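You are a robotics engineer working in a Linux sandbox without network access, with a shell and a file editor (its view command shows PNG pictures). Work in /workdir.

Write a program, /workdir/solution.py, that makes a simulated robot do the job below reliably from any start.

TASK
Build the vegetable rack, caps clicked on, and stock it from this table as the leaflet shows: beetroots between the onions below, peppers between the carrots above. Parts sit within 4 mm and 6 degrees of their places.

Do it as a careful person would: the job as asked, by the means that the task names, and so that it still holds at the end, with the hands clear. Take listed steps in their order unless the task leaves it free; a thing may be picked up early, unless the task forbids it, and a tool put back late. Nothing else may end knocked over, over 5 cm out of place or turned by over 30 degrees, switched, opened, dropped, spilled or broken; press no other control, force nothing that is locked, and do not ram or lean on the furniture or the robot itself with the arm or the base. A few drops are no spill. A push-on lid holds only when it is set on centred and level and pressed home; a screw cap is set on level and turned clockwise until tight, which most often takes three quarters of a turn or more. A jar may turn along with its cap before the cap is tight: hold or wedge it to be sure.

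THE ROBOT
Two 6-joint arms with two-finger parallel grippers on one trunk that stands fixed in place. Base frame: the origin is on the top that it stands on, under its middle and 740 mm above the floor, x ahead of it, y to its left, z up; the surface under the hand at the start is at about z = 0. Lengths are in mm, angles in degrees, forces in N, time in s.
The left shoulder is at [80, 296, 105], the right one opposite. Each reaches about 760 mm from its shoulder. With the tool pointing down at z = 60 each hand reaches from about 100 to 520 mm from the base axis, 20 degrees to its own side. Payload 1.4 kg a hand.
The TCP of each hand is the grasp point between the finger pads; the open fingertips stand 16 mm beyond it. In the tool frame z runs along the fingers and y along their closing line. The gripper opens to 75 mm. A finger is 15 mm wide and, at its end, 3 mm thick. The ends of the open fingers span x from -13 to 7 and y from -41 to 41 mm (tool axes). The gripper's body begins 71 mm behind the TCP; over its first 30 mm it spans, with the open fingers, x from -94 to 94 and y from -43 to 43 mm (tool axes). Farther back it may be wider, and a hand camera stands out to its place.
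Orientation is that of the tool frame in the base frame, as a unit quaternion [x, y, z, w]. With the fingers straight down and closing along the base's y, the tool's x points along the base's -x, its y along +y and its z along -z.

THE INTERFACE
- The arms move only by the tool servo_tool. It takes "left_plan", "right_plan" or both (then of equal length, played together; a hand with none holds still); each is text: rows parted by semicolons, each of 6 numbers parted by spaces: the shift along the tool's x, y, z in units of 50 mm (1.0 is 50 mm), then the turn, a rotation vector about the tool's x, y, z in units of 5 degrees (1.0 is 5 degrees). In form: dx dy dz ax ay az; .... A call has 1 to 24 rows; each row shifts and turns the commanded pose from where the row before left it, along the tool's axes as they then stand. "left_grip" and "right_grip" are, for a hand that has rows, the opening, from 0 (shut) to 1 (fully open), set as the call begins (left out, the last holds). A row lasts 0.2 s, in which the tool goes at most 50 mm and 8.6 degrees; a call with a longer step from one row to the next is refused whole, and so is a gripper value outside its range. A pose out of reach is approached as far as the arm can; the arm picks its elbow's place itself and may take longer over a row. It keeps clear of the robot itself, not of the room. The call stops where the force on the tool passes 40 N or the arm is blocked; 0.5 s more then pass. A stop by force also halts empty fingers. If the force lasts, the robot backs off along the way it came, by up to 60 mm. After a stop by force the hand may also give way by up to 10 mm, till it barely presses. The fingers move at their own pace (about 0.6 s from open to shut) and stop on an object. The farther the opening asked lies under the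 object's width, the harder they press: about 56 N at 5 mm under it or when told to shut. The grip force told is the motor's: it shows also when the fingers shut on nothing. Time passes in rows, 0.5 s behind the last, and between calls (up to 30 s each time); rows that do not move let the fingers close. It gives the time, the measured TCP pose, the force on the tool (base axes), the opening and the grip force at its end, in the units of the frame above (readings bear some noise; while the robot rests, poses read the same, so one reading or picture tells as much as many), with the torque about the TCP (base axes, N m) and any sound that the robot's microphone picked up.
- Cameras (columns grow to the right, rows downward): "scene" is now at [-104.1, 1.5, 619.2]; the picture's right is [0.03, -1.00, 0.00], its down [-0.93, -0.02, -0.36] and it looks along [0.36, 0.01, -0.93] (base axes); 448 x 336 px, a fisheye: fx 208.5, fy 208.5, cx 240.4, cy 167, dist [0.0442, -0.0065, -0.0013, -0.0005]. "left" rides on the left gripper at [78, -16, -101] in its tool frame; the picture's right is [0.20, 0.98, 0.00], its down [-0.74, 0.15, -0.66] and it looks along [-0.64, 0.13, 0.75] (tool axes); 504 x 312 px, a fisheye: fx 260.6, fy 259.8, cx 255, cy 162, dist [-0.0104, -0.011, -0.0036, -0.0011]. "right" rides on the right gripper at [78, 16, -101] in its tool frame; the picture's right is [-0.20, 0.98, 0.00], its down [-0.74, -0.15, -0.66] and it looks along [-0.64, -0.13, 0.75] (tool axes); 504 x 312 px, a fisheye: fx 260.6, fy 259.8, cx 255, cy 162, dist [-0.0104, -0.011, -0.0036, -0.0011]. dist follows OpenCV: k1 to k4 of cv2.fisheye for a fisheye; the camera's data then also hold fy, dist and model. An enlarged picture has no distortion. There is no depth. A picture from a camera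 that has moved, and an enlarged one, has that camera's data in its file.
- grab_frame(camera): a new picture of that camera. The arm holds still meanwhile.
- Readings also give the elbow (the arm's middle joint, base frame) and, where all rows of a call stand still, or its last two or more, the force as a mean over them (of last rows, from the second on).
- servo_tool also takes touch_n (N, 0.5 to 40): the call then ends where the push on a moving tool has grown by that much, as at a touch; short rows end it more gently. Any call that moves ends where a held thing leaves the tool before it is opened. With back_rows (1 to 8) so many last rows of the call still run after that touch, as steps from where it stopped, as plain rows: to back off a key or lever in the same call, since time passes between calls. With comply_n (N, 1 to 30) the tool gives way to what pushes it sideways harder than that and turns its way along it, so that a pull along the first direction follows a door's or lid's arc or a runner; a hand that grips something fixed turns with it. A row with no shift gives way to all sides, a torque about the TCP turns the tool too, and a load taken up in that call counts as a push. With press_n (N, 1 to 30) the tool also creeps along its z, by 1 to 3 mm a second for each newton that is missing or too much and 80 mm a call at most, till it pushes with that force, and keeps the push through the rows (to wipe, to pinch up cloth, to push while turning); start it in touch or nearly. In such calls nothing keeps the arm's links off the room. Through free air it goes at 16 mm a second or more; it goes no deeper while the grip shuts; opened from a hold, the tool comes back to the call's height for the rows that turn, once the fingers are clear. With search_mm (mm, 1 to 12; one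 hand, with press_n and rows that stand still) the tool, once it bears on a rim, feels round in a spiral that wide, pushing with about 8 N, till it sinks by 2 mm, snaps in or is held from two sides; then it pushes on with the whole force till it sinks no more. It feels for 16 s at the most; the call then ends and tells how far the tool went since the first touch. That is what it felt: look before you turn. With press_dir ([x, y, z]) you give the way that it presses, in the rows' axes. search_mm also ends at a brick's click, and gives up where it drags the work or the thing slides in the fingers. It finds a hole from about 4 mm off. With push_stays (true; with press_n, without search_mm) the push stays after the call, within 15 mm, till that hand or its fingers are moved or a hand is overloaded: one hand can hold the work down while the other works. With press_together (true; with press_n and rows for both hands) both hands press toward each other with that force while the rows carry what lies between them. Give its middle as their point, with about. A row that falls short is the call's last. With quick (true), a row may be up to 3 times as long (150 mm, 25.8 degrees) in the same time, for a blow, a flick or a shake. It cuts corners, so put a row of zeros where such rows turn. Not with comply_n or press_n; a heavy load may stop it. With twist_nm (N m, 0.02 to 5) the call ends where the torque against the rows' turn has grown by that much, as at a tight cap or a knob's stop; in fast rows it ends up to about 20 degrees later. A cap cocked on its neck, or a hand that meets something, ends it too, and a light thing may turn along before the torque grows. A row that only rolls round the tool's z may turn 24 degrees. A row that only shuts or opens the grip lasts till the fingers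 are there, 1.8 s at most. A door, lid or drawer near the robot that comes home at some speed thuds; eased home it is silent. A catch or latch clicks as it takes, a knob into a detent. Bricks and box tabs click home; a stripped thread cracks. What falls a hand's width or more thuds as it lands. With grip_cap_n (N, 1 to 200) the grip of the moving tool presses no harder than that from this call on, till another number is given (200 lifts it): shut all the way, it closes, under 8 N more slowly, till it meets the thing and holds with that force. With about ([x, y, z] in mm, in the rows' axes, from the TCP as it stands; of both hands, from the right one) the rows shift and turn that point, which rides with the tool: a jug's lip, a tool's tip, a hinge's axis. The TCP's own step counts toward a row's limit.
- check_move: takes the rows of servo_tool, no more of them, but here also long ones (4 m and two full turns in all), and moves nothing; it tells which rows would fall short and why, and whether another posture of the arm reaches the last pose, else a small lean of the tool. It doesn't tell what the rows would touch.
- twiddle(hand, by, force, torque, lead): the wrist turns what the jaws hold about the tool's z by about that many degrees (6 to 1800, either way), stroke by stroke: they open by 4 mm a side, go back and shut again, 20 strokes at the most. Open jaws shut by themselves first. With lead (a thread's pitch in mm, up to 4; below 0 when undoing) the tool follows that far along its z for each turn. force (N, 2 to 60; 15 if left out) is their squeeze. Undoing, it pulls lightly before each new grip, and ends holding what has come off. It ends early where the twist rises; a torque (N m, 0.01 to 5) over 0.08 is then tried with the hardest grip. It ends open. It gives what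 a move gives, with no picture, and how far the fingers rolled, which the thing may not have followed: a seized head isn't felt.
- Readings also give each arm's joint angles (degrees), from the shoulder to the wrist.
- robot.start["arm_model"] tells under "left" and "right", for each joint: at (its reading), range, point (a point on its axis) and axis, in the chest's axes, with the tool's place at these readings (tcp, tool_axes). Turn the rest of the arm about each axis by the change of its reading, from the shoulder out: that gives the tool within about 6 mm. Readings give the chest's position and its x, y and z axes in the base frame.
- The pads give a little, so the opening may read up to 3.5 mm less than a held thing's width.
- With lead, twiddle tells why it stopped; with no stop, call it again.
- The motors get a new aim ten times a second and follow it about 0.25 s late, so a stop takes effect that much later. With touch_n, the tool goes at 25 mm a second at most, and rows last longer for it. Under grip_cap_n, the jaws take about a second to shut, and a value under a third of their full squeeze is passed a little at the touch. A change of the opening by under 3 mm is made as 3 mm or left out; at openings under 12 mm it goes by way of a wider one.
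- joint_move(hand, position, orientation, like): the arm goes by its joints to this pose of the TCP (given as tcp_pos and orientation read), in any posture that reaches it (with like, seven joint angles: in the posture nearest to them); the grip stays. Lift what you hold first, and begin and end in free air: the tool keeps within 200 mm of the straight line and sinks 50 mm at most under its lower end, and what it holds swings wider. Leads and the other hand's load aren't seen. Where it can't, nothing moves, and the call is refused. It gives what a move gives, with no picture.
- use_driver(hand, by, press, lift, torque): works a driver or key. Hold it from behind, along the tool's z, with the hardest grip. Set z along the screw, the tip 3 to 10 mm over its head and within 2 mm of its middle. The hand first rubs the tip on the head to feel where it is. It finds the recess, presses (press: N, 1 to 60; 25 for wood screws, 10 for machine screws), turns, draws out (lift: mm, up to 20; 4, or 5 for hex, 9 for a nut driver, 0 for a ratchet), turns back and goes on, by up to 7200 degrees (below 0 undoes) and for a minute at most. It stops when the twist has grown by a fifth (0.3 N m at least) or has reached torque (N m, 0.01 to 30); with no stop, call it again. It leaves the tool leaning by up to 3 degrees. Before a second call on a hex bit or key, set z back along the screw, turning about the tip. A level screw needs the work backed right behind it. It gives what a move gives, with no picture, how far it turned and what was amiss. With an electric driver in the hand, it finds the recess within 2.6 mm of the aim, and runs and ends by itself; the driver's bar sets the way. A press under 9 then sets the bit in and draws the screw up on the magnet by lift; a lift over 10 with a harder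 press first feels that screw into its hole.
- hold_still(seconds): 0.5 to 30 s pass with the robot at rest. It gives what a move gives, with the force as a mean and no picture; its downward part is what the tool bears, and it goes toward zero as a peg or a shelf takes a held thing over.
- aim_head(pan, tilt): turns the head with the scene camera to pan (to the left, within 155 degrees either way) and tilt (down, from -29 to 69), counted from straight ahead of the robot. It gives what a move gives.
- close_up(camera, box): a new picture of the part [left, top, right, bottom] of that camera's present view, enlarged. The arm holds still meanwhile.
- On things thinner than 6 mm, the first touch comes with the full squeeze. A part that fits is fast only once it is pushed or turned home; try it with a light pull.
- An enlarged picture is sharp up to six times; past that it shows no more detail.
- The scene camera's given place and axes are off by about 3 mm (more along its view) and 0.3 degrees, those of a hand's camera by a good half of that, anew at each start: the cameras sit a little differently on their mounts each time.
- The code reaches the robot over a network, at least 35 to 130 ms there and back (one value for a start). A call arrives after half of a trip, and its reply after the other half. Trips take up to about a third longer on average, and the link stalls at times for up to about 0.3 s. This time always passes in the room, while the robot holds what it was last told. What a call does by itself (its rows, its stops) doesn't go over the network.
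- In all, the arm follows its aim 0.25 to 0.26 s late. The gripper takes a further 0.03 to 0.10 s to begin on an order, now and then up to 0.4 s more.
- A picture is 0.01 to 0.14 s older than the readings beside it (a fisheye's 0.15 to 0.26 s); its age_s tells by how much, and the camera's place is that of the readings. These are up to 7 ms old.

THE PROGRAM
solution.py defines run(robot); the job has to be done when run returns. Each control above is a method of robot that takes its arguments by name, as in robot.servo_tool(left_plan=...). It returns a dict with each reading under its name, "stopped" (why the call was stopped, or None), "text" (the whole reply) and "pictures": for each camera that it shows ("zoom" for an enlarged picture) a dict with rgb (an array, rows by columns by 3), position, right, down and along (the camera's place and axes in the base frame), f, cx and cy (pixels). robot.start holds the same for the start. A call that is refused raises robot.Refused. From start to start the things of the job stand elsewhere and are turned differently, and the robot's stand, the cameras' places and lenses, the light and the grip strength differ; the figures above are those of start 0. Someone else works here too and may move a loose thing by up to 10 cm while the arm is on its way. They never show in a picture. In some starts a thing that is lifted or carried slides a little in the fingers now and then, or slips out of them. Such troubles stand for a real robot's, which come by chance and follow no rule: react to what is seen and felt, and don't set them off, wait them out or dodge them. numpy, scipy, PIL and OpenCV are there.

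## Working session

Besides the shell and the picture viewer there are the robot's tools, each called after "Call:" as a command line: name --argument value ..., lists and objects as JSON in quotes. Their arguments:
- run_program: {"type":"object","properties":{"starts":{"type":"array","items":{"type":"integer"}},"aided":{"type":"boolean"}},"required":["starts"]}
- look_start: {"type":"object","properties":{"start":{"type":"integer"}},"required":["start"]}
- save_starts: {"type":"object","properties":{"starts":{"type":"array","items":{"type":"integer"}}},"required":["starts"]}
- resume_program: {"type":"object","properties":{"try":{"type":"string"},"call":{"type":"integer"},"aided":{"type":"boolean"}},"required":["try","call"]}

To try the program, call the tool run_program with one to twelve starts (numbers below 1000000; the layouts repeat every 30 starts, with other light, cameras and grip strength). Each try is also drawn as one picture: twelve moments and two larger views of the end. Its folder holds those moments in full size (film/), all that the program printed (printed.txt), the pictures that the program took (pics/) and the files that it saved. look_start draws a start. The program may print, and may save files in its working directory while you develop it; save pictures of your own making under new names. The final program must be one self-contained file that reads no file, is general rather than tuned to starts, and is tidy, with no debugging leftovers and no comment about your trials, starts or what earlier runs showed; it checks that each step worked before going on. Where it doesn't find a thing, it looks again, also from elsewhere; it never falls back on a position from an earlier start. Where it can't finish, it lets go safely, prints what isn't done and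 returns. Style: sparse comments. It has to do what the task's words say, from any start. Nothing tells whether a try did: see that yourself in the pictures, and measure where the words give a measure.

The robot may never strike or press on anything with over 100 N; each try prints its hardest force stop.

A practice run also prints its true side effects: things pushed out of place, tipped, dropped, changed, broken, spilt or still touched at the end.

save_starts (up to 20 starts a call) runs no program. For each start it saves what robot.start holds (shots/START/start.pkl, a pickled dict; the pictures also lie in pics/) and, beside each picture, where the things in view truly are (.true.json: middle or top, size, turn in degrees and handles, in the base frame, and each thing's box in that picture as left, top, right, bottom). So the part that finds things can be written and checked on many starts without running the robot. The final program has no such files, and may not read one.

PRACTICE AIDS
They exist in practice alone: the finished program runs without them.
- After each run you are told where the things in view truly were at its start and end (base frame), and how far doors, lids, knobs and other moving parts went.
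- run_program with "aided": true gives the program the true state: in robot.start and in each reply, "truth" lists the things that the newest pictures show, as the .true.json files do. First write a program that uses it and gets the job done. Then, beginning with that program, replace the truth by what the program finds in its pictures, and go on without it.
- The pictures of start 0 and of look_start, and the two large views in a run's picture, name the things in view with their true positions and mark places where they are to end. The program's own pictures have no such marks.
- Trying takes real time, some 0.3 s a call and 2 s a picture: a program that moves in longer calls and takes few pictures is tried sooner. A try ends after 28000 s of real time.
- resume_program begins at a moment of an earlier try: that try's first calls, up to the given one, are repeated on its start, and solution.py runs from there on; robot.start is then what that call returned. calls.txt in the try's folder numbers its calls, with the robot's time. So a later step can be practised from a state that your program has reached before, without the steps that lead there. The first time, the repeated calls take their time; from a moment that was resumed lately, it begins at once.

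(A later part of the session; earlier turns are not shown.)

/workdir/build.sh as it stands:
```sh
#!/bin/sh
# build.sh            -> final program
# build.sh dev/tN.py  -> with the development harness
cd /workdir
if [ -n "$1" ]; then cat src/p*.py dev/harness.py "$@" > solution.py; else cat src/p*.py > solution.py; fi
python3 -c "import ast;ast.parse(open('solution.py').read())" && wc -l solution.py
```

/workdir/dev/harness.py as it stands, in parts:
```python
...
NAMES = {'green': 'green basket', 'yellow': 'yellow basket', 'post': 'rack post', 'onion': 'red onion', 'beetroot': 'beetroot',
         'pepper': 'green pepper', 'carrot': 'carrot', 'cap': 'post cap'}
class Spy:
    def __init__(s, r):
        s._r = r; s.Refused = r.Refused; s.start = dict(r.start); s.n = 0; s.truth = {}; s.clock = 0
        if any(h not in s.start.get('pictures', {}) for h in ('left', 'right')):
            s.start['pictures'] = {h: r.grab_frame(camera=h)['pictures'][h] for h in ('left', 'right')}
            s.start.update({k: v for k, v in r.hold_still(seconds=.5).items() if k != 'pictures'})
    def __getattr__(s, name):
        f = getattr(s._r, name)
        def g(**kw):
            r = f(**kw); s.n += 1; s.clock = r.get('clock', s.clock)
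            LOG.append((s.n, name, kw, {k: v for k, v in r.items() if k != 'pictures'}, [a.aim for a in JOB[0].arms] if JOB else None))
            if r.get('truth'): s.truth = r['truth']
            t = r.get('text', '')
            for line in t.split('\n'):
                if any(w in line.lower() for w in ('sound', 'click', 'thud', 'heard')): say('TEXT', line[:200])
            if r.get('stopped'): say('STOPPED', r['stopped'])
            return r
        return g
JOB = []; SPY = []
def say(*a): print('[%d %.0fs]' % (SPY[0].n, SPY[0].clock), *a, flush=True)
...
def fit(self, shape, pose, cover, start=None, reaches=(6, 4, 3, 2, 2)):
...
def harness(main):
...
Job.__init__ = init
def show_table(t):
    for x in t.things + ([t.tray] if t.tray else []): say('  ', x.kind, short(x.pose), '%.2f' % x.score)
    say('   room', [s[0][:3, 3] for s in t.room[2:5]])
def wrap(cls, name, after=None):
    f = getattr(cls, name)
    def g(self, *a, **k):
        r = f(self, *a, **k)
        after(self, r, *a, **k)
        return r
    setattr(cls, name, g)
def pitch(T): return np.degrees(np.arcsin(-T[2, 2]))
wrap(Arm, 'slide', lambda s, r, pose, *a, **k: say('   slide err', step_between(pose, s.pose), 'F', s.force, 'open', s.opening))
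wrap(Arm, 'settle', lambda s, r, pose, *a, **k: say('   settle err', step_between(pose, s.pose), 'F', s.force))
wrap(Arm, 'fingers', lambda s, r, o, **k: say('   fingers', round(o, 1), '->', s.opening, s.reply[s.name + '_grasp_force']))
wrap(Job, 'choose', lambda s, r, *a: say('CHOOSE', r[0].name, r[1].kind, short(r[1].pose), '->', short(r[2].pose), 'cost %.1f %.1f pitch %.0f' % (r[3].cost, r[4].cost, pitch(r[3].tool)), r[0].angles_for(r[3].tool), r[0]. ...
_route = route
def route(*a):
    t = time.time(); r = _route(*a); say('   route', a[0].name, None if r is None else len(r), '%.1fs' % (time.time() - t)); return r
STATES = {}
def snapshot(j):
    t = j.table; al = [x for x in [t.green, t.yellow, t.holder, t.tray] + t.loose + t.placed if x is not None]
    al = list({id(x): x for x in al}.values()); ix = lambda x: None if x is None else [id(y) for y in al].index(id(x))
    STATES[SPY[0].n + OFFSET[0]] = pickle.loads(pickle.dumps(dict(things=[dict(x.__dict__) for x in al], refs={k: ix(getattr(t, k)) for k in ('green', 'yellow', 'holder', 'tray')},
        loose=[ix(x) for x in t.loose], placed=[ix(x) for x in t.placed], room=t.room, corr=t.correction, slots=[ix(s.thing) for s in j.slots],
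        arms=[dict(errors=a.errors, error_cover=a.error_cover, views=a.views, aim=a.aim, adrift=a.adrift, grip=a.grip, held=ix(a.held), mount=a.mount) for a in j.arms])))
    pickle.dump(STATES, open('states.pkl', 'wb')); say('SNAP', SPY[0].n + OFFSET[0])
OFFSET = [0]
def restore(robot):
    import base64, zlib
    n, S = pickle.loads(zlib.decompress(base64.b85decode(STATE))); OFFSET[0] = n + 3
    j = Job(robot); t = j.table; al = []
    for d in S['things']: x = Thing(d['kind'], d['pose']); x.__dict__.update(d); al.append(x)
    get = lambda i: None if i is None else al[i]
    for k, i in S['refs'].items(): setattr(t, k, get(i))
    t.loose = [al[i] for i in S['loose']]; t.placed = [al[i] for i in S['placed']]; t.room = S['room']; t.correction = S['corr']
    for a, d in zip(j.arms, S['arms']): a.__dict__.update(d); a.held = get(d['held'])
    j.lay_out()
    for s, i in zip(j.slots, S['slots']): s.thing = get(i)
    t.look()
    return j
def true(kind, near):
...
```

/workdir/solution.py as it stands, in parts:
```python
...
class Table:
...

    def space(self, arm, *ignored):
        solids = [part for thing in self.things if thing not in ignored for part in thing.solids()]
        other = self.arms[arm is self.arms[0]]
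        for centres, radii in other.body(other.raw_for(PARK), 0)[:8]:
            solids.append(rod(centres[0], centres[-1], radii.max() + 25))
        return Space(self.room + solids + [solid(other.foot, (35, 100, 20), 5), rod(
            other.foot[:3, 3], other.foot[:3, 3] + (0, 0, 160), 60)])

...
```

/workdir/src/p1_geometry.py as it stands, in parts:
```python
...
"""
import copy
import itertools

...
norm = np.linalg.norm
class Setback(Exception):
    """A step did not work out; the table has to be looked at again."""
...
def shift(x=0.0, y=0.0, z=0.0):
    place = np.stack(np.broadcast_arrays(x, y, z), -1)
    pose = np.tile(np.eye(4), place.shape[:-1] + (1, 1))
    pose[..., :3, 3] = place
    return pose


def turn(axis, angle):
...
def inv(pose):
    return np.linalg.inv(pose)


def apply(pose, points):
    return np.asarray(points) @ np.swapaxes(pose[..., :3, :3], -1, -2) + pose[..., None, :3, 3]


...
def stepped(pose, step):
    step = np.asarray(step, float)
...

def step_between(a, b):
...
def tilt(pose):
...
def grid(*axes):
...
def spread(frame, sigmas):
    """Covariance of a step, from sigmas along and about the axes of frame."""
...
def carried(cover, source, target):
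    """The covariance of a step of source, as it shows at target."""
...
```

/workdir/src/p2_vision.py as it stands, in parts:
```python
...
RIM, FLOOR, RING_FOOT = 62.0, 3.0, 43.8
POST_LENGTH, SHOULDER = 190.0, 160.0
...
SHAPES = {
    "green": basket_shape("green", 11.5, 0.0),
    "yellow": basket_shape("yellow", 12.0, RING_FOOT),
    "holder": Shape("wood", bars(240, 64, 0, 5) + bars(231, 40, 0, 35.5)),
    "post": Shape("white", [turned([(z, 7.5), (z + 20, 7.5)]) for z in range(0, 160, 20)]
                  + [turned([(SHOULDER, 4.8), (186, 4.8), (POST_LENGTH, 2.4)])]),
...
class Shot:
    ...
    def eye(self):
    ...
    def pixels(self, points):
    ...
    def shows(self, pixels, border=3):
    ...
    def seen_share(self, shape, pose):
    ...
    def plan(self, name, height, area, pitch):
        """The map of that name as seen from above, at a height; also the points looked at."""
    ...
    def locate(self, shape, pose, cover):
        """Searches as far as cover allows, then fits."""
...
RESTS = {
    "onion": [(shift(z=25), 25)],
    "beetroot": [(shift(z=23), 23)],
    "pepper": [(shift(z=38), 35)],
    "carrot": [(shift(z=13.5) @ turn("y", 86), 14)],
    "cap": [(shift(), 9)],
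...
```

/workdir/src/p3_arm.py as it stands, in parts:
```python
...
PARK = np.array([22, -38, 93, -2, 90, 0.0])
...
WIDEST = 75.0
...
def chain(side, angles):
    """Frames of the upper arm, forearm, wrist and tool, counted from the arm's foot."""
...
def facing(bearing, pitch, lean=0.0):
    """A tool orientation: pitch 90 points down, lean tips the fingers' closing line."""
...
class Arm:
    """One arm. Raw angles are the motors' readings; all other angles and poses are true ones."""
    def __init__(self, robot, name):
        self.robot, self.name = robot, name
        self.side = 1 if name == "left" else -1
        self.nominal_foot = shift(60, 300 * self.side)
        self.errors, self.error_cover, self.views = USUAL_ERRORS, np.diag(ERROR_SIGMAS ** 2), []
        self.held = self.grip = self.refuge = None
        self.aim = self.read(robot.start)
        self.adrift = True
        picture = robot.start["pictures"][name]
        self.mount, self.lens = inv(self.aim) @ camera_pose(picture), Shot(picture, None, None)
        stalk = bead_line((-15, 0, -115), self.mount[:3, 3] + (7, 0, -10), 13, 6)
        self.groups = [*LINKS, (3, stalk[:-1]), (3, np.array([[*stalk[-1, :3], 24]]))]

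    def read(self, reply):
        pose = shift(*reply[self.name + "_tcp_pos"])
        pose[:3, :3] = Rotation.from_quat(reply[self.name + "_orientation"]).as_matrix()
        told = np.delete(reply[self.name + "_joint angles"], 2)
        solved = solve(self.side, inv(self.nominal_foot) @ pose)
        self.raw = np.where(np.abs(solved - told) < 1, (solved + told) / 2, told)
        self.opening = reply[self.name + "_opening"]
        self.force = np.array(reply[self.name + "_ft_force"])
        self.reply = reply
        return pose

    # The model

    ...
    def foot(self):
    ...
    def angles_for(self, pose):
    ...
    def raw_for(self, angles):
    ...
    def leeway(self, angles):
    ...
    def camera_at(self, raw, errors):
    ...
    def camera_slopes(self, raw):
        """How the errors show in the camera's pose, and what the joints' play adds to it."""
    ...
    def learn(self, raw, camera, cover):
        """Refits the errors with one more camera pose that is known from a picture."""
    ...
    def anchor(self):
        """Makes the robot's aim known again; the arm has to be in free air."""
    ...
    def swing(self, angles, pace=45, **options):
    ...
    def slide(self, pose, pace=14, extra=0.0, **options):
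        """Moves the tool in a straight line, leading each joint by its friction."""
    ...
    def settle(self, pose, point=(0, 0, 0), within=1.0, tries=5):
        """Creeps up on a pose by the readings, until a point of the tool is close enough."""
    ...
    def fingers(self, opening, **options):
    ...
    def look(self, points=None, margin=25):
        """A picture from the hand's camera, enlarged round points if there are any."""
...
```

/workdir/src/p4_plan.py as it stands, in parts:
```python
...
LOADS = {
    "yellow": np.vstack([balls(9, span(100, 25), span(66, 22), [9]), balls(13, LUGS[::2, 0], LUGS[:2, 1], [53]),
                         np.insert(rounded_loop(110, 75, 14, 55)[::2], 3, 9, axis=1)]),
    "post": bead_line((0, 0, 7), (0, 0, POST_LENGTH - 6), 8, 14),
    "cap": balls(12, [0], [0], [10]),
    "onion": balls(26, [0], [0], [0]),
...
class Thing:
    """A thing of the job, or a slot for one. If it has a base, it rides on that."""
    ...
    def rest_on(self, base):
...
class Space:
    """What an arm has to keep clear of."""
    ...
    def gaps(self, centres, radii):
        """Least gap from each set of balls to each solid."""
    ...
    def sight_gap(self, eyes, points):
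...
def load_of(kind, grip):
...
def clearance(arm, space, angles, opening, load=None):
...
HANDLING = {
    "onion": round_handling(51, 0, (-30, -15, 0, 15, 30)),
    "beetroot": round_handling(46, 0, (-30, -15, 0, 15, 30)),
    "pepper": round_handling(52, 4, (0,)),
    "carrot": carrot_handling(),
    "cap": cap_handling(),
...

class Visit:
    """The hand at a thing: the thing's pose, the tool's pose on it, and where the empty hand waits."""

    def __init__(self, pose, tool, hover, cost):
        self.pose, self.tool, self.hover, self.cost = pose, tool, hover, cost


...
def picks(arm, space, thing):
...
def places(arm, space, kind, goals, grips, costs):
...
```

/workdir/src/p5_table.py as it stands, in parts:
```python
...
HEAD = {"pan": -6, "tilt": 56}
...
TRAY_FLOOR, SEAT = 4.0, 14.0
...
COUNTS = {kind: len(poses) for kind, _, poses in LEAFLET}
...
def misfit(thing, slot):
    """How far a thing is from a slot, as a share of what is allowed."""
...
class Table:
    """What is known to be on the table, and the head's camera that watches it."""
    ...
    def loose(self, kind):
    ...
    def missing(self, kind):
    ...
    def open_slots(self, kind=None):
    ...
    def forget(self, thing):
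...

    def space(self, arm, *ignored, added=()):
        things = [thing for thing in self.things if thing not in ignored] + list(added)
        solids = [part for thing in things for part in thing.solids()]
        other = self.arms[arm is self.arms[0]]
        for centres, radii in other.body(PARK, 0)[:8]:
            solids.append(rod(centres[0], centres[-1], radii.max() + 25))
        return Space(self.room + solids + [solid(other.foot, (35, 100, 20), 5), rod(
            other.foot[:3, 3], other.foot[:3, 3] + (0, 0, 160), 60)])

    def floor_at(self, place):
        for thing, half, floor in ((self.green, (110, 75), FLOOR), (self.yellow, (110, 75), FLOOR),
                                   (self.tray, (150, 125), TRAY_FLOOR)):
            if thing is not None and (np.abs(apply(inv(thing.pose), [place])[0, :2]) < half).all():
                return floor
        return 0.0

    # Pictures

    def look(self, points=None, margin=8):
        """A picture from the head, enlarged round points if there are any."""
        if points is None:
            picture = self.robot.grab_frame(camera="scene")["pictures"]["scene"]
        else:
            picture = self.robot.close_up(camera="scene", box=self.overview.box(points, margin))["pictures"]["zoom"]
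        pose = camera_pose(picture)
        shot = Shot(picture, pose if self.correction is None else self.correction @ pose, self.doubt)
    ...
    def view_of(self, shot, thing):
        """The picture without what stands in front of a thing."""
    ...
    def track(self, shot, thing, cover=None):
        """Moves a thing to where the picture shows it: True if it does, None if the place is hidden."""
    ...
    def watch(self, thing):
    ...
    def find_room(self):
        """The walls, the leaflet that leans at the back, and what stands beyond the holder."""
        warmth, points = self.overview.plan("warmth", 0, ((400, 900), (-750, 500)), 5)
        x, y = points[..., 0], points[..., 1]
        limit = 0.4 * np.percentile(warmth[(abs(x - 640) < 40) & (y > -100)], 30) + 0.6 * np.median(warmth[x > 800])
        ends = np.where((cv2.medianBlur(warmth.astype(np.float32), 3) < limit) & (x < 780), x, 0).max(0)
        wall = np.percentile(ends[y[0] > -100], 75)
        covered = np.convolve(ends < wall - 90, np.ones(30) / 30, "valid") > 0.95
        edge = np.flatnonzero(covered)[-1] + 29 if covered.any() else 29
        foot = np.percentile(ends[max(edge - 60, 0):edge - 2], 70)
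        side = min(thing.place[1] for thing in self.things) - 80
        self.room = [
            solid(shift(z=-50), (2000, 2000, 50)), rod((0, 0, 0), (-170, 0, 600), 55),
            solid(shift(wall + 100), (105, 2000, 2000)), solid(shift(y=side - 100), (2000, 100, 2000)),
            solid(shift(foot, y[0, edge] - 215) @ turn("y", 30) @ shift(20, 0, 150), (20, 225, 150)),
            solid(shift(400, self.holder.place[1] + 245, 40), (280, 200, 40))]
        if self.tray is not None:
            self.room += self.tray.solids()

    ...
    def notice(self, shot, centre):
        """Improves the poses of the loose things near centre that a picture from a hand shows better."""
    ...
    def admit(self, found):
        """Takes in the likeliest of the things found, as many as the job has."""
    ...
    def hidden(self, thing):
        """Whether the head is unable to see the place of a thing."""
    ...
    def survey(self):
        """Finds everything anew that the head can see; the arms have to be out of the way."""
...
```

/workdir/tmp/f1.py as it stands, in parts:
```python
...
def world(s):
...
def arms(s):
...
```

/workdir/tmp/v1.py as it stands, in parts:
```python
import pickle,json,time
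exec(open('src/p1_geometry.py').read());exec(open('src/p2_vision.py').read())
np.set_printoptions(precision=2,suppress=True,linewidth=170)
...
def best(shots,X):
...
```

```bash
cd /workdir; python3 - <<'EOF'
def sub(path, old, new, count=1):
    s=open(path).read()
    assert old in s, (path, old)
    open(path,'w').write(s.replace(old,new,count))
p='src/p3_arm.py'
sub(p,'''        self.held = self.grip = self.refuge = None
''','''        self.held = self.grip = self.refuge = None
        self.clicks = 0
''')
sub(p,'''        self.reply = reply
        return pose
''','''        self.reply = reply
        self.clicks += "click" in reply["text"]
        return pose
''')
p='src/p1_geometry.py'
sub(p,'import copy\n','import contextlib\nimport copy\n')
p='src/p5_table.py'
sub(p,'''    # Pictures
''','''    def free_spots(self, thing):
        """Slots on the bare table or tray where a thing could wait."""
        if thing.kind not in RESTS:
            return []
        space = Space(self.room[1:-1] + [part for other in self.things if other is not thing for part in other.solids()])
        spots, load = [], LOADS[thing.kind]
        headings = (0, 90, 180, 270) if tilt(RESTS[thing.kind][0][0]) > 45 else (0,)
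        for x, y, angle in grid(np.arange(160, 540, 60), np.arange(-750, self.holder.place[1], 60), headings):
            floor = self.floor_at((x, y, 0))
            spot = Thing(thing.kind, shift(x, y, floor) @ turn("z", angle) @ RESTS[thing.kind][0][0])
            if floor != FLOOR and space.gaps(apply(spot.pose, load[:, :3])[None], load[:, 3]).min() > 30:
                spots.append(spot)
        return spots

    @contextlib.contextmanager
    def imagined(self, slots):
        """For a while, the table as it will be when the turn of these slots comes."""
        before = [(thing, thing.base, thing.local) for thing in self.parts]
        for slot in self.open_slots():
            if slot.kind == slots[0].kind:
                break
            for thing in self.loose(slot.kind)[:1]:
                thing.base, thing.local = slot, np.eye(4)
        yield
        for thing, base, local in before:
            thing.base, thing.local = base, local

    # Pictures
''')
sub(p,'''    def space(self, arm, *ignored, added=()):
        things = [thing for thing in self.things if thing not in ignored] + list(added)
        solids = [part for thing in things for part in thing.solids()]
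''','''    def space(self, arm, *ignored):
        solids = [part for thing in self.things if thing not in ignored for part in thing.solids()]
''')
sub(p,'''            self.room += self.tray.solids()''','''            self.room += self.tray.solids()[::-1]''')
EOF
cat > src/p6_job.py <<'EOF'


# --------------------------------------------------------------------- job

# Parts that are fitted: how far above its seat each engages, and the points of it to watch.
FITS = {
    "post": (RIM - SEAT, grid([0], [0], (-20, 120))),
    "yellow": (POST_LENGTH - SHOULDER, grid((-140, 140), (-85, 85), (0, RIM))),
    "cap": (POST_LENGTH - SHOULDER - RIM + RING_FOOT, grid([0], [0], (-30, 30))),
}
EASY = 9.0


class Transfer:
    """A way for an arm to carry a thing to a slot."""

    def __init__(self, thing, slot, arm=None, pick=None, place=None):
        self.thing, self.slot, self.arm, self.pick, self.place = thing, slot, arm, pick, place
        self.cost = np.inf if place is None else place.cost


def cheapest(options):
    return min(options, key=lambda option: option.cost)


class Job:
    def __init__(self, robot):
        self.robot = robot
        self.arms = [Arm(robot, "left"), Arm(robot, "right")]
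        self.table = Table(robot, self.arms)
        self.rng = np.random.default_rng(0)
        self.plan = None
        self.hunted = self.cleared = False

    # Getting about

    def unfold(self):
        for arm in self.arms:
            tool = shift(*arm.pose[:3, 3] + (0, 0, 140)) @ facing(0, 50)
            arm.slide(tool, 30)
            arm.anchor()
            arm.swing(PARK)
        self.robot.aim_head(**HEAD)

    def travel(self, arm, angles, opening=None):
        self.park(self.arms[arm is self.arms[0]])
        width = max(arm.opening, opening or 0)
        load = load_of(arm.held.kind, arm.grip) if arm.held else None
        waypoints = route(arm, self.table.space(arm), angles, width, load, self.rng)
        if waypoints is None:
            raise Setback("no free way")
        for waypoint in waypoints:
            arm.refuge = arm.angles
            arm.swing(waypoint, 32 if arm.held else 45, opening=opening)
        arm.refuge = None

    def park(self, arm):
        if np.abs(arm.angles - PARK).max() > 6:
            self.travel(arm, PARK)

    def recover(self):
        """Backs out of whatever the hands were at, and surveys the table."""
        for arm in self.arms:
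            if arm.held and not fits_between(arm.held.kind, arm.opening):
                self.table.forget(arm.held)
                arm.held = None
            if not arm.held and arm.reply[arm.name + "_grasp_force"] > 5:
                arm.fingers(arm.opening + 12)
            refuge, arm.refuge = arm.refuge, None
            if refuge is not None:
                arm.swing(refuge, 14)
            if arm.adrift:
                arm.anchor()
        for arm in self.arms:
            self.park(arm)
        self.table.survey()
        self.hunted = False

    # Looking with the hands

    def sight(self, arm, basket):
        """Looks at a basket from the head and from the hand, to learn where the arm truly is."""
        watched = self.table.watch(basket)
        shot, shape, matched = self.table.view_of(arm.look(), basket), SHAPES[basket.kind], 0
        if shot.seen_share(shape, basket.pose) > 0.2 and watched is not False:
            cover = carried(shot.doubt, shot.pose, basket.pose)
            shot.doubt = np.zeros((6, 6))
            start, _, _ = shot.locate(shape, basket.pose, cover)
            pose, cover, matched = shot.fit(shape, start, np.diag([30, 30, 30, 9, 9, 9.0]) ** 2, reaches=(3, 2, 2))
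        if matched > 0.5:
            camera = basket.pose @ inv(pose) @ shot.pose
            arm.learn(arm.raw, camera, carried(cover + np.diag([0.3, 0.3, 0.1, 0.03, 0.03, 0.1]) ** 2, pose, camera))
        elif watched is False:
            raise Setback(f"the {basket.kind} basket is not where it was")

    def viewpoints(self, arm, target, count):
        """Joint angles from which the hand's camera looks toward a point, with room to spare."""
        bearing, pitch, lean, reach, down = self.rng.uniform(
            (-60, 25, -25, 190, -12), (60, 100, 25, 300, 12), (count, 5)).T
        radial = target - arm.foot[:3, 3]
        cameras = facing(np.degrees(np.arctan2(radial[1], radial[0])) + bearing, pitch, lean) @ arm.mount
        cameras[:, :3, 3] = target - reach[:, None] * (cameras @ turn("x", down))[:, :3, 2]
        angles = arm.angles_for(cameras @ inv(arm.mount))
        angles = angles[(arm.leeway(angles) > 8) & (angles[:, 2] > 30) & (np.abs(angles[:, 4] - 90) < 45)]
        if len(angles):
            margin = 60 if not arm.views else 35 if len(arm.views) < 3 else 20
            angles = angles[clearance(arm, self.table.space(arm), angles, WIDEST) > margin]
        return angles

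    def calibrate(self, arm):
        baskets = [self.table.yellow] + [self.table.green] * (not self.table.stacked)
        for _ in range(12):
            if len(arm.views) >= 6:
                return
            options = []
            for basket in baskets:
                for angles in self.viewpoints(arm, basket.place + (0, 0, 30), 400)[:40]:
                    rates, noise = arm.camera_slopes(arm.raw_for(angles))
                    gain = np.linalg.slogdet(noise + np.diag([1, 1, 1, 0.2, 0.2, 0.2]) ** 2
                                             + rates @ arm.error_cover @ rates.T)[1]
                    way = norm(angles - arm.angles)
                    options.append((gain - way / 150 - 3 * (way < 20), angles, basket))
            if options:
                _, angles, basket = max(options, key=lambda option: option[0])
                self.travel(arm, angles)
                self.sight(arm, basket)
        raise Setback(f"the {arm.name} hand can't get its bearings")

    def hunt(self):
        """Looks for missing things with the hands' cameras, first where the head can't see."""
        table, self.hunted = self.table, True
        points = grid(np.arange(100, 600, 40), np.arange(-800, table.holder.place[1] + 100, 40), [16])
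        space = table.space(self.arms[0])
        points = points[space.gaps(points[:, None], [0]).min(1) > 0]
        worth = np.array([1 + 20 * table.hidden(Thing("cap", shift(*point[:2]))) for point in points], float)
        for _ in range(10):
            if not any(map(table.missing, COUNTS)):
                return
            options = []
            for arm, target in itertools.product(self.arms, self.rng.choice(points, 8, p=worth / worth.sum())):
                for angles in self.viewpoints(arm, target, 100)[:3]:
                    arm.lens.pose = arm.camera_at(arm.raw_for(angles), arm.errors)
                    seen = arm.lens.shows(arm.lens.pixels(points), 25) & (norm(points - arm.lens.eye, axis=1) < 400)
                    seen[seen] = space.sight_gap(arm.lens.eye, points[seen]) > 0
                    options.append((worth[seen].sum() * (1 if arm.views else 0.6), arm, angles, seen))
            if options:
                _, arm, angles, seen = max(options, key=lambda option: option[0])
                self.calibrate(arm)
                self.travel(arm, angles, WIDEST)
                table.admit(table.spot(arm.look(), table.area))
                worth[seen] *= 0.1

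    # Choosing

    def goals(self, slot):
        """The poses that a thing may be given at a slot, and what speaks against each."""
        if slot.kind == "yellow":
            return slot.pose @ turn("z", np.array([0, 180])), 0
        if slot.kind != "carrot" or slot.base is None:
            return slot.pose[None], 0
        flips = [180 * (thing.local[2, 2] < 0) for thing in self.table.things if thing.kind == "carrot" and thing.base]
        flip, short = grid(flips or (0, 180), np.arange(0, 41, 8)).T
        inward = shift(y=-np.sign(slot.local[1, 3]) * short)
        return slot.pose @ inward @ turn("x", flip) @ turn("y", -4), 2 * (short > 0) + short / 20

    def transfers(self, thing, slots, start=None):
        """For each slot, the best way to carry a thing there from where it is or from start."""
        options = [[Transfer(thing, slot)] for slot in slots]
        for arm in self.arms:
            space = self.table.space(arm, thing)
            starts = picks(arm, space, start or thing)
            costs = np.array([[pick.cost] for pick in starts]) + 0.7 * (not arm.views)
            for slot, ways in zip(slots, options):
                goals, extras = self.goals(slot)
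                ends = places(arm, space, thing.kind, goals, HANDLING[thing.kind].grips, costs + extras)
                ways += [Transfer(thing, slot, arm, pick, place) for pick, place in zip(starts, ends)]
        return [cheapest(ways) for ways in options]

    def detour(self, thing, slots):
        """The best transfer of a thing to a free spot from which it could go to any of the slots."""
        spots = self.table.free_spots(thing)
        ways = [way for way in self.transfers(thing, [spots[k] for k in self.rng.permutation(len(spots))[:40]])
                if np.isfinite(way.cost)]
        with self.table.imagined(slots):
            for way in ways:
                way.cost += max(onward.cost for onward in self.transfers(thing, slots, way.slot))
        return cheapest(ways + [Transfer(thing, None)])

    def clearing(self):
        """A transfer that saves a thing from being walled in by the rack, if one is needed."""
        for kind in ("cap", "carrot", "pepper"):
            slots = self.table.open_slots(kind)
            for thing in self.table.loose(kind):
                with self.table.imagined(slots):
                    direct = cheapest(self.transfers(thing, slots))
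                if direct.cost > EASY and not thing.tries:
                    thing.tries += 1
                    way = self.detour(thing, slots)
                    if way.cost < direct.cost:
                        return way
        self.cleared = True
        return None

    def choose(self, slots):
        """The next transfer: to the hardest of the slots, with the thing that suits it best."""
        things = self.table.loose(slots[0].kind)
        if not things:
            raise Setback(f"a {slots[0].kind} is not to be found")
        ways = [cheapest(ways) for ways in zip(*(self.transfers(thing, slots) for thing in things))]
        way = max(ways, key=lambda way: way.cost)
        if way.cost > 1.5 * EASY:
            way = cheapest([way] + [self.detour(thing, [way.slot]) for thing in things[:2]])
        if not np.isfinite(way.cost):
            raise Setback(f"no way to move a {slots[0].kind}")
        return way

    # Taking

    def recheck(self, arm, thing):
        """Finds a thing again with the hand that hovers over it."""
        shot = arm.look(thing.points if thing.kind == "cap" else None, 45)
        self.table.notice(shot, thing.place)
        if not self.table.track(shot, thing) and not self.table.watch(thing):
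            self.table.forget(thing)
            raise Setback(f"the {thing.kind} is not where it was")

    def take(self, plan):
        arm, thing, pick, handling = plan.arm, plan.thing, plan.pick, HANDLING[plan.thing.kind]
        grip, planned = inv(pick.tool) @ pick.pose, thing.pose
        self.calibrate(arm)
        self.travel(arm, arm.angles_for(pick.hover), handling.wide)
        self.recheck(arm, thing)
        if norm(step_between(planned, thing.pose)) > 12:
            return
        pose = thing.pose @ inv(planned) @ pick.pose
        tool = pose @ inv(grip)
        arm.refuge = arm.angles
        arm.slide(stepped(tool, 0.35 * step_between(pick.tool, pick.hover)))
        arm.slide(tool, 8)
        arm.settle(tool, within=1.5)
        arm.fingers(0, grip_cap_n=handling.squeeze)
        if not fits_between(thing.kind, arm.opening):
            raise Setback(f"the fingers missed the {thing.kind}")
        arm.held, arm.grip, self.plan = thing, inv(arm.pose) @ pose, plan
        arm.grip[1, 3] = grip[1, 3]
        raised = shift(z=handling.lift) @ arm.pose
        arm.refuge = arm.angles_for(raised)
        arm.slide(raised, 12)

    # Placing

    def check_grip(self, arm):
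        """Measures how the held thing sits in the fingers; returns the doubt that is left, in the world."""
        thing, tool = arm.held, arm.pose
        shape, pose = SHAPES[thing.kind], tool @ arm.grip
        shot = arm.look(apply(pose, shape.points) if thing.kind == "cap" else None, 30)
        shot.doubt = np.diag([0.5, 0.5, 0.5, 0.08, 0.08, 0.08]) ** 2
        cover = carried(spread(tool, (3, 0.7, 3, 1.5, 3, 1.5)), tool, pose)
        fitted, left, matched = shot.locate(shape, pose, cover)
        if matched < 0.45 or thing.kind == "post":
            return cover
        arm.grip = inv(tool) @ fitted
        return left

    def check_aim(self, arm, cover):
        """Corrects the held part's pose by a picture from the head."""
        thing, tool = arm.held, arm.pose
        thing.pose = tool @ arm.grip
        cover = cover + carried(np.diag([1.2, 1.2, 0.8, 0.2, 0.2, 0.2]) ** 2, tool, thing.pose)
        if self.table.track(self.table.look(apply(thing.pose, FITS[thing.kind][1])), thing, cover):
            arm.grip = inv(tool) @ thing.pose

    def set_down(self, arm, goal):
        self.check_grip(arm)
        if arm.held.kind in ("onion", "beetroot"):
            goal = shift(*goal[:3, 3] - (arm.pose @ arm.grip)[:3, 3]) @ arm.pose @ arm.grip
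        tool = goal @ inv(arm.grip)
        arm.slide(shift(z=10) @ tool, 10)
        arm.settle(shift(z=10) @ tool)
        arm.slide(shift(z=-1) @ tool, 4)

    def seat(self, arm, goal):
        """Lowers the held part into or onto its seat."""
        entry = FITS[arm.held.kind][0]
        over = shift(z=entry + 5) @ goal
        for attempt in range(4):
            cover = self.check_grip(arm)
            arm.slide(over @ inv(arm.grip), 8)
            for _ in range(3):
                arm.settle(over @ inv(arm.grip), arm.grip[:3, 3], 0.8)
                self.check_aim(arm, cover)
                if norm(step_between(over, arm.pose @ arm.grip) * (1, 1, 0.3, 1, 1, 1)) < 1.5:
                    break
            aim = shift(*self.rng.normal(size=2) * 0.6 * attempt) @ goal
            arm.settle(shift(z=entry + 5) @ aim @ inv(arm.grip), arm.grip[:3, 3], 0.7)
            for height in np.linspace(entry - 10, 0, int(entry / 20) + 1):
                arm.slide(shift(z=height) @ aim @ inv(arm.grip), 3)
                if (arm.pose @ arm.grip)[2, 3] > goal[2, 3] + height + 6:
                    break
            else:
                return
            arm.swing(arm.refuge, 8)
        raise Setback(f"the {arm.held.kind} doesn't go home")

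    def press(self, arm, goal):
        """Bears down on the held cap until it clicks."""
        tool, arm.clicks = goal @ inv(arm.grip), 0
        for force in (5, 10, 15, 20, 25, 30):
            if not arm.clicks:
                arm.lean(tool, force, goal[:3, 3])
        arm.lean(tool, 0, goal[:3, 3])

    def let_go(self, arm, place):
        thing, handling = arm.held, HANDLING[arm.held.kind]
        thing.pose = arm.pose @ arm.grip
        away = stepped(arm.pose, step_between(place.tool, place.hover))
        arm.held, arm.refuge = None, arm.angles_for(away)
        arm.fingers(arm.opening + handling.loose - handling.width + 1.5)
        arm.slide(away, 12)
        arm.refuge = None

    def destination(self, back=False):
        """Where the held thing can go with the grip that it has: to its slot, another one, or back."""
        arm, thing, pick = self.plan.arm, self.plan.thing, self.plan.pick
        space, grips = self.table.space(arm), (inv(pick.pose) @ pick.tool)[None]
        choices = [[self.plan.slot], self.table.open_slots(thing.kind), [Thing(thing.kind, pick.pose)]]
        for slot in itertools.chain(*choices[2 * back:]):
            goals, extras = self.goals(slot)
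            place = places(arm, space, thing.kind, goals, grips, extras)[0]
            if np.isfinite(place.cost):
                return slot, place
        raise Setback(f"no place for the {thing.kind}")

    def deliver(self, slot, place):
        arm, thing = self.plan.arm, self.plan.thing
        local = inv(slot.pose) @ place.pose
        self.travel(arm, arm.angles_for(shift(z=HANDLING[thing.kind].drop) @ place.tool))
        if slot.base:
            self.sight(arm, slot.base)
        arm.refuge, goal = arm.angles, slot.pose @ local
        slot.tries += 1
        if thing.kind in FITS and slot.base:
            self.seat(arm, goal)
            if thing.kind == "cap":
                self.press(arm, goal)
        else:
            self.set_down(arm, goal)
        self.let_go(arm, place)
        thing.rest_on(slot if slot.base else None)
        self.inspect(arm, thing)

    def inspect(self, arm, thing):
        """Makes sure that a thing which was let go lies as it should."""
        slot = thing.base
        if thing.kind in FITS and slot:
            if self.table.watch(thing) is False or misfit(thing, slot) > 1.2:
                self.table.forget(thing)
                raise Setback(f"the {thing.kind} doesn't sit right")
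        else:
            self.recheck(arm, thing)
            if slot and slot.tries < 3 and misfit(thing, slot) > 0.85:
                thing.rest_on(None)

    # The whole job

    def advance(self):
        if not self.hunted and any(map(self.table.missing, COUNTS)) and not any(arm.held for arm in self.arms):
            self.hunt()
        if any(arm.held for arm in self.arms):
            return self.deliver(*self.destination())
        slots = self.table.open_slots(self.table.open_slots()[0].kind)
        clearing = slots[0].kind == "post" and not self.cleared and self.clearing()
        return self.take(clearing or self.choose(slots))

    def work(self, unsure=True):
        for _ in range(20):
            try:
                if unsure:
                    self.recover()
                    if not self.table.open_slots():
                        return
                unsure = True
                while self.table.open_slots():
                    self.advance()
            except (Setback, self.robot.Refused) as setback:
                print("Looking again:", setback)


def run(robot):
    job = Job(robot)
    job.unfold()
    job.work()
EOF
python3 - <<'EOF'
p='/workdir/src/p4_plan.py'
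s=open(p).read()
s=s.replace('''class Visit:''','''def fits_between(kind, opening):
    width = HANDLING[kind].width
    return abs(opening - width) < 0.2 * width + 3


class Visit:''',1)
open(p,'w').write(s)

p='/workdir/dev/harness.py'
s=open(p).read()
i=s.index("def show_table(t):")
s=s[:i]+'''def show_table(t):
    for x in t.things + ([t.tray] if t.tray else []): say('  ', x.kind, short(x.pose), '%.2f' % x.score, 'placed' if x.base else '')
    say('   room', [s[0][:3, 3] for s in t.room[2:5]], 'missing', {k: t.missing(k) for k in COUNTS if t.missing(k)})
def wrap(cls, name, after=None, before=None):
    f = getattr(cls, name)
    def g(self, *a, **k):
        if before: before(self, *a, **k)
        r = f(self, *a, **k)
        if after: after(self, r, *a, **k)
        return r
    setattr(cls, name, g)
def pitch(T): return np.degrees(np.arcsin(-T[2, 2]))
def joints(a): return np.round(np.nan_to_num(a)).astype(int)
wrap(Arm, 'slide', lambda s, r, pose, *a, **k: say('   slide z%.0f err' % pose[2, 3], step_between(pose, s.pose), 'F', s.force, 'open', s.opening))
wrap(Arm, 'settle', lambda s, r, pose, *a, **k: say('   settle err', step_between(pose, s.pose), 'F', s.force))
wrap(Arm, 'lean', lambda s, r, pose, f, *a: say('   lean', f, 'err', step_between(pose, s.pose), 'F', s.force, 'clicks', s.clicks))
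wrap(Arm, 'fingers', lambda s, r, o, **k: say('   fingers', round(o, 1), '->', s.opening, s.reply[s.name + '_grasp_force']))
wrap(Job, 'take', None, lambda s, p: say('TAKE', p.arm.name, p.thing.kind, short(p.thing.pose), '->', short(p.place.pose), 'slot' if p.slot.base else 'SPOT', 'cost %.1f %.1f pitch %.0f %.0f' % (p.pick.cost, p.cost, pitch(p.pick.tool), pitch(p.place.tool)), joints(p.arm.angles_for(p.pick.tool)), joints(p.arm.angles_for(p.place.tool))))
wrap(Job, 'advance', None, lambda s: snapshot(s))
wrap(Job, 'hunt', lambda s, r: show_table(s.table), lambda s: say('HUNT'))
wrap(Job, 'recover', lambda s, r: show_table(s.table), lambda s: (snapshot(s), say('RECOVER')))
wrap(Job, 'inspect', lambda s, r, a, t: say('PLACED', t.kind, short(t.pose), 'local', t.local[:3, 3] if t.base else 'LOOSE', 'misfit %.2f' % (misfit(t, t.base) if t.base else -1), 'TRUE', true(t)))
wrap(Job, 'check_aim', lambda s, r, a, c: say('   aim', short(a.pose @ a.grip), 'TRUE', true(Thing(a.held.kind, a.pose @ a.grip))))
_route = route
def route(*a):
    t = time.time(); r = _route(*a); say('   route', a[0].name, None if r is None else len(r), '%.1fs' % (time.time() - t)); return r
import builtins, io, zlib, base64
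def print(*a, **k):
    if a and a[0] == 'Looking again:': builtins.print('[%d %.0fs] SETBACK' % (SPY[0].n, SPY[0].clock), *a[1:], flush=True)
    else: builtins.print(*a, **k)
STATES = {}
class Packer(pickle.Pickler):
    def persistent_id(s, o):
        if o is SPY[0]: return 'robot'
        if isinstance(o, type) and globals().get(o.__name__) is o and o.__module__ == Job.__module__: return o.__name__
        if isinstance(o, np.ndarray) and o.dtype == np.float32 and o.size > 50000: return 'none'
        if isinstance(o, dict) and 'rgb' in o: return 'none'
class Unpacker(pickle.Unpickler):
    def persistent_load(s, i): return SPY[0] if i == 'robot' else None if i == 'none' else globals()[i]
def snapshot(j):
    b = io.BytesIO(); Packer(b).dump(j); STATES[SPY[0].calls] = zlib.compress(b.getvalue())
    pickle.dump(STATES, open('states.pkl', 'wb')); say('SNAP', SPY[0].calls)
def restore(robot):
    n, S = pickle.loads(base64.b85decode(STATE)); robot.n = robot.calls = n
    j = Unpacker(io.BytesIO(zlib.decompress(S))).load(); JOB.append(j)
    j.table.look()
    return j
CENTRE = {'post': 95, 'cap': 9, 'green': 31, 'yellow': 31}
def true(thing):
    """true minus believed centre, true yaw and tilt"""
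    T = SPY[0].truth; T = T['things'] if isinstance(T, dict) and T else T
    c = [t for t in T if t['name'] == NAMES[thing.kind]]
    if c:
        near = apply(thing.pose, [[0, 0, CENTRE.get(thing.kind, 0)]])[0]
        t = min(c, key=lambda t: norm(np.array(t['centre']) - near)); return t['centre'], np.array(t['centre']) - near, t['yaw'], t['tilt']
'''
i=s.index("class Spy:"); j=s.index("    def __getattr__")
s=s[:i]+'''class Spy:
    def __init__(s, r):
        s._r = r; s.Refused = r.Refused; s.start = dict(r.start); s.n = s.calls = 0; s.truth = {}; s.clock = 0
'''+s[j:]
s=s.replace("s.n += 1;","s.n += 1; s.calls += 1;")
s=s.replace("{k: v for k, v in r.items() if k != 'pictures'}, [a.aim","{k: v for k, v in r.items() if k not in ('pictures', 'truth')}, [a.aim")
open(p,'w').write(s)
EOF
cat > dev/state.py <<'EOF'
import sys,pickle,base64
S=pickle.load(open(f'/workdir/runs/{sys.argv[1]}/states.pkl','rb'));n=int(sys.argv[2])
open('/workdir/tmp/state.py','w').write('STATE = %r\n'%base64.b85encode(pickle.dumps((n,S[n]))))
EOF
cat > dev/full.py <<'EOF'
_run = run
run = harness(_run)
EOF
cat > dev/rack.py <<'EOF'
def main(robot):
    j=Job(robot); j.table.slots=[s for s in j.table.slots if s.kind not in ('onion','beetroot')]
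    j.unfold(); j.work()
run=harness(main)
EOF
cat > dev/resume.py <<'EOF'
def main(robot):
    j=restore(robot); j.work(False)
run=harness(main)
EOF
sed -i 's/for _ in range(20):\n            try/XX/' src/p6_job.py
./build.sh dev/rack.py; head -5 runs/016_start0/calls.txt; tail -2 runs/016_start0/calls.txt
```

```text
1928 solution.py
1 2.8 s servo_tool
2 3.6 s joint_move
3 8.8 s servo_tool
4 11.8 s servo_tool
5 12.6 s joint_move
60 74.4 s close_up
61 74.5 s grab_frame
```

Call:
run_program --starts '[0,2]' --aided true

```text
start 0: the program ran to its end; ended at 75 s after 52 calls; force stops 0; side effects: none; picture: runs/017_start0/film.png
truly, at the start (base frame, mm): green basket middle [290.0, -85.0, 31.0], turned -92.0 degrees; yellow basket middle [326.0, 189.0, 31.0], turned 2.0 degrees; rack post middle [225.0, 350.0, 101.0], turned -91.0 degrees; rack post middle [285.0, 348.0, 101.0], turned -91.0 degrees; rack post middle [345.0, 347.0, 101.0], turned -91.0 degrees; rack post middle [405.0, 345.0, 101.0], turned -91.0 degrees; red onion middle [243.0, -306.0, 29.0], turned -94.0 degrees; red onion middle [340.0, -387.0, 29.0], turned 66.0 degrees; red onion middle [328.0, -470.0, 29.0], turned 106.0 degrees; red onion middle [429.0, -401.0, 29.0], turned -174.0 degrees; beetroot middle [237.0, -384.0, 27.0], turned -55.0 degrees; beetroot middle [444.0, -317.0, 27.0], turned 145.0 degrees; green pepper middle [228.0, -470.0, 42.0], turned -15.0 degrees; green pepper middle [344.0, -310.0, 42.0], turned 25.0 degrees; carrot middle [419.0, -58.0, 14.0], turned -90.0 degrees; carrot middle [479.0, -50.0, 14.0], turned 87.0 degrees
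truly, at the end (base frame, mm): green basket middle [290.0, -85.0, 31.0], turned -92.0 degrees; yellow basket middle [326.0, 189.0, 31.0], turned 2.0 degrees; rack post middle [225.0, 350.0, 101.0], turned -91.0 degrees; rack post middle [285.0, 348.0, 101.0], turned -91.0 degrees; rack post middle [345.0, 347.0, 101.0], turned -91.0 degrees; rack post middle [405.0, 345.0, 101.0], turned -91.0 degrees; red onion middle [243.0, -306.0, 29.0], turned -94.0 degrees; red onion middle [340.0, -387.0, 29.0], turned 66.0 degrees; red onion middle [328.0, -470.0, 29.0], turned 106.0 degrees; red onion middle [429.0, -401.0, 29.0], turned -174.0 degrees; beetroot middle [237.0, -384.0, 27.0], turned -55.0 degrees; beetroot middle [444.0, -317.0, 27.0], turned 145.0 degrees; green pepper middle [228.0, -470.0, 42.0], turned -15.0 degrees; green pepper middle [344.0, -310.0, 42.0], turned 25.0 degrees; carrot middle [419.0, -58.0, 14.0], turned -90.0 degrees; carrot middle [479.0, -50.0, 14.0], turned 87.0 degrees
95 (326.6 188.5 -0.0 h-178.7 t0.0) moved [-0.1 -0.4 -0.  -0.  -0.  -0.2] sd [0.5 0.4 0.1 0.  0.  0.1]
[37 55s]    fit yellow cam504 m0.64 (326.9 188.3 0.5 h-178.7 t0.2) moved [ 0.3 -0.2  0.5 -0.  -0.2 -0. ] sd [0.2 0.7 0.4 0.1 0.1 0.1]
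[37 55s]    fit yellow cam504 m0.66 (326.9 187.8 0.8 h-178.8 t0.3) moved [ 0.  -0.5  0.3 -0.2 -0.  -0.1] sd [0.3 0.9 0.6 0.2 0.1 0.2]
[37 55s]    learn right 5 miss [ 0.5  0.2 -2.   0.2  0.2  0.1] tcp moved [ 0.1  0.2 -0.7] left [ 0.2  0.3 -1.2  0.1  0.1  0.1]
[37 55s]    route right 2 0.1s
[40 59s]    fit green cam448 m0.85 (290.2 -85.7 -0.0 h87.4 t0.0) moved [-0.  -0.1 -0.   0.   0.   0. ] sd [0.4 0.4 0.1 0.  0.  0.1]
[41 59s]    fit green cam504 m0.80 (290.8 -85.8 -0.8 h87.2 t0.4) moved [ 0.6 -0.1 -0.8  0.2 -0.3 -0.2] sd [0.1 0.6 0.3 0.1 0.1 0.1]
[41 59s]    fit green cam504 m0.81 (290.8 -85.4 -1.0 h87.2 t0.5) moved [ 0.1  0.4 -0.2  0.  -0.1 -0. ] sd [0.1 0.7 0.4 0.1 0.1 0.1]
[41 59s]    learn right 6 miss [ 0.8  0.2  2.1 -0.3  0.4  0.2] tcp moved [ 0.7 -0.5  1.1] left [-0.   0.1  0.7 -0.1  0.1  0.1]
[41 59s]    route right 3 0.2s
[45 67s]    fit cap cam504 m0.32 (413.7 -174.6 -0.0 h0.0 t0.1) moved [-1.2 -2.3 -0.  -0.1 -0.1  0. ] sd [1.7 1.6 0.4 0.3 0.3 0. ]
[46 67s]    fit cap cam448 m0.27 (410.5 -174.9 -0.0 h-0.0 t0.0) moved [-4.4 -2.7 -0.   0.  -0.  -0. ] sd [0.7 0.5 0.4 0.3 0.3 0. ]
[46 67s] SETBACK the cap is not where it was
[46 67s] SNAP 46
[46 67s] RECOVER
[46 67s]    route right 1 0.0s
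[50 74s]    fit green cam448 m0.85 (290.2 -85.8 -0.0 h87.4 t0.0) moved [-0.  -0.1 -0.   0.  -0.  -0. ] sd [0.4 0.4 0.1 0.  0.  0.1]
[51 74s]    fit yellow cam448 m0.95 (326.6 188.5 -0.0 h-178.7 t0.0) moved [ 0. -0. -0. -0. -0.  0.] sd [0.5 0.4 0.1 0.  0.  0.1]
[52 74s]    fit holder cam448 m1.00 (317.0 347.5 -0.0 h178.4 t0.0) moved [ 0.  0. -0. -0.  0. -0.] sd [0.5 0.5 0.4 0.3 0.1 0. ]
Traceback (most recent call last):
  File "solution.py", line 1861, in run
    try: main(spy)
         ~~~~^^^^^
  File "solution.py", line 1927, in main
    j.unfold(); j.work()
                ~~~~~~^^
  File "solution.py", line 1800, in work
    self.recover()
    ~~~~~~~~~~~~^^
  File "solution.py", line 1877, in g
    r = f(self, *a, **k)
  File "solution.py", line 1497, in recover
    self.table.survey()
    ~~~~~~~~~~~~~~~~~^^
  File "solution.py", line 1411, in survey
    unseen += [thing] * self.hidden(thing)
              ~~~~~~~~^~~~~~~~~~~~~~~~~~~~
TypeError: can't multiply sequence by non-int of type 'numpy.bool'

[52 74s] END real 104s

start 2: the program ran to its end; ended at 211 s after 143 calls; force stops 0; side effects: none; picture: runs/017_start2/film.png
truly, at the start (base frame, mm): green basket middle [251.0, -343.0, 31.0], turned -87.0 degrees; yellow basket middle [319.0, -85.0, 31.0], turned 177.0 degrees; rack post middle [244.0, 76.0, 101.0], turned -94.0 degrees; rack post middle [304.0, 72.0, 101.0], turned -94.0 degrees; rack post middle [364.0, 68.0, 101.0], turned -94.0 degrees; rack post middle [424.0, 64.0, 101.0], turned -94.0 degrees; red onion middle [142.0, -610.0, 29.0], turned -81.0 degrees; red onion middle [255.0, -666.0, 29.0], turned 79.0 degrees; red onion middle [262.0, -750.0, 29.0], turned 119.0 degrees; red onion middle [345.0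, -660.0, 29.0], turned -161.0 degrees; beetroot middle [153.0, -687.0, 27.0], turned -42.0 degrees; beetroot middle [340.0, -575.0, 27.0], turned 158.0 degrees; green pepper middle [164.0, -772.0, 42.0], turned -2.0 degrees; green pepper middle [241.0, -590.0, 42.0], turned 38.0 degrees; carrot middle [410.0, -352.0, 14.0], turned -98.0 degrees; carrot middle [487.0, -347.0, 14.0], turned 83.0 degrees
truly, at the end (base frame, mm): green basket middle [244.0, -349.0, 31.0], turned -84.0 degrees; yellow basket middle [319.0, -85.0, 31.0], turned 177.0 degrees; rack post middle [183.0, -227.0, 107.0], turned -115.0 degrees; rack post middle [294.0, -209.0, 147.0], turned -129.0 degrees; rack post middle [364.0, 68.0, 101.0], turned -94.0 degrees; rack post middle [424.0, 64.0, 101.0], turned -94.0 degrees; red onion middle [142.0, -610.0, 29.0], turned -81.0 degrees; red onion middle [255.0, -666.0, 29.0], turned 79.0 degrees; red onion middle [262.0, -750.0, 29.0], turned 119.0 degrees; red onion middle [345.0, -660.0, 29.0], turned -161.0 degrees; beetroot middle [153.0, -687.0, 27.0], turned -42.0 degrees; beetroot middle [340.0, -575.0, 27.0], turned 158.0 degrees; green pepper middle [164.0, -772.0, 42.0], turned -2.0 degrees; green pepper middle [241.0, -590.0, 42.0], turned 38.0 degrees; carrot middle [410.0, -352.0, 14.0], turned -98.0 degrees; carrot middle [487.0, -347.0, 14.0], turned 83.0 degrees
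) slot cost 0.0 0.0 pitch 53 65 [ 22 -30 117  56  95  16] [ 17 -20 116  61  82 -16]
[123 185s]    route right 1 0.0s
[125 187s]    fit post cam504 m0.51 (291.7 -190.6 53.2 h36.4 t13.0) moved [-22.3   3.1  -0.1  -0.3  -0.2  -0. ] sd [1.7 1.1 0.4 0.2 0.3 0. ]
[125 187s] SNAP 125
[125 187s] TAKE right post (291.7 -190.6 53.2 h36.4 t13.0) -> (289.5 -216.5 13.9 h35.1 t0.0) slot cost 0.0 0.0 pitch 52 65 [ 23 -35 120  58  87  -2] [ 17 -20 116  61  82 -16]
[125 187s]    route right 2 0.0s
[128 191s]    fit post cam504 m0.55 (302.6 -198.5 53.2 h36.2 t13.1) moved [10.9 -7.8  0.   0.9  0.4  0. ] sd [1.9 1.2 0.4 0.2 0.3 0. ]
[128 191s] SNAP 128
[128 191s] TAKE right post (302.6 -198.5 53.2 h36.2 t13.1) -> (289.5 -216.5 13.9 h35.1 t0.0) slot cost 0.0 0.0 pitch 52 65 [ 19 -33 119  57  88   5] [ 17 -20 116  61  82 -16]
[128 191s]    route right 1 0.0s
[130 194s]    fit post cam504 m0.52 (307.0 -197.9 53.2 h36.2 t13.0) moved [ 4.4  0.5  0.  -0.3 -0.  -0. ] sd [2.1 1.2 0.4 0.2 0.3 0. ]
[131 196s]    slide z205 err [-0.2  0.3 -2.1 -0.1  0.4  0. ] F [-0.5 -1.   1.4] open 42.4
[132 198s]    slide z187 err [-0.4  0.4 -1.8 -0.   0.5 -0. ] F [ 0.6 -1.   2.1] open 42.4
[132 198s]    settle err [-0.4  0.4 -1.8 -0.   0.5 -0. ] F [ 0.6 -1.   2.1]
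[134 200s]    fingers 0 -> 0.0 46.1
[134 200s] SETBACK the fingers missed the post
[134 200s] SNAP 134
[134 200s] RECOVER
[136 201s]    fingers 12.0 -> 12.0 0.1
[137 204s]    route right 2 0.1s
[141 210s]    fit green cam448 m0.81 (248.4 -350.7 -0.0 h95.5 t0.0) moved [-2.7 -3.7 -0.  -0.   0.   0.4] sd [0.5 0.5 0.1 0.  0.  0.1]
[142 210s]    fit yellow cam448 m0.86 (322.6 -86.9 -0.0 h176.8 t0.0) moved [-0.1 -0.3 -0.   0.  -0.  -0.1] sd [0.5 0.4 0.1 0.  0.  0. ]
[143 210s]    fit holder cam448 m1.00 (338.2 68.1 -0.0 h176.2 t0.1) moved [ 0.  -0.1 -0.  -0.   0.   0. ] sd [0.5 0.4 0.4 0.3 0.2 0. ]
Traceback (most recent call last):
  File "solution.py", line 1861, in run
    try: main(spy)
         ~~~~^^^^^
  File "solution.py", line 1927, in main
    j.unfold(); j.work()
                ~~~~~~^^
  File "solution.py", line 1800, in work
    self.recover()
    ~~~~~~~~~~~~^^
  File "solution.py", line 1877, in g
    r = f(self, *a, **k)
  File "solution.py", line 1497, in recover
    self.table.survey()
    ~~~~~~~~~~~~~~~~~^^
  File "solution.py", line 1411, in survey
    unseen += [thing] * self.hidden(thing)
              ~~~~~~~~^~~~~~~~~~~~~~~~~~~~
TypeError: can't multiply sequence by non-int of type 'numpy.bool'

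[143 210s] END real 308s
```

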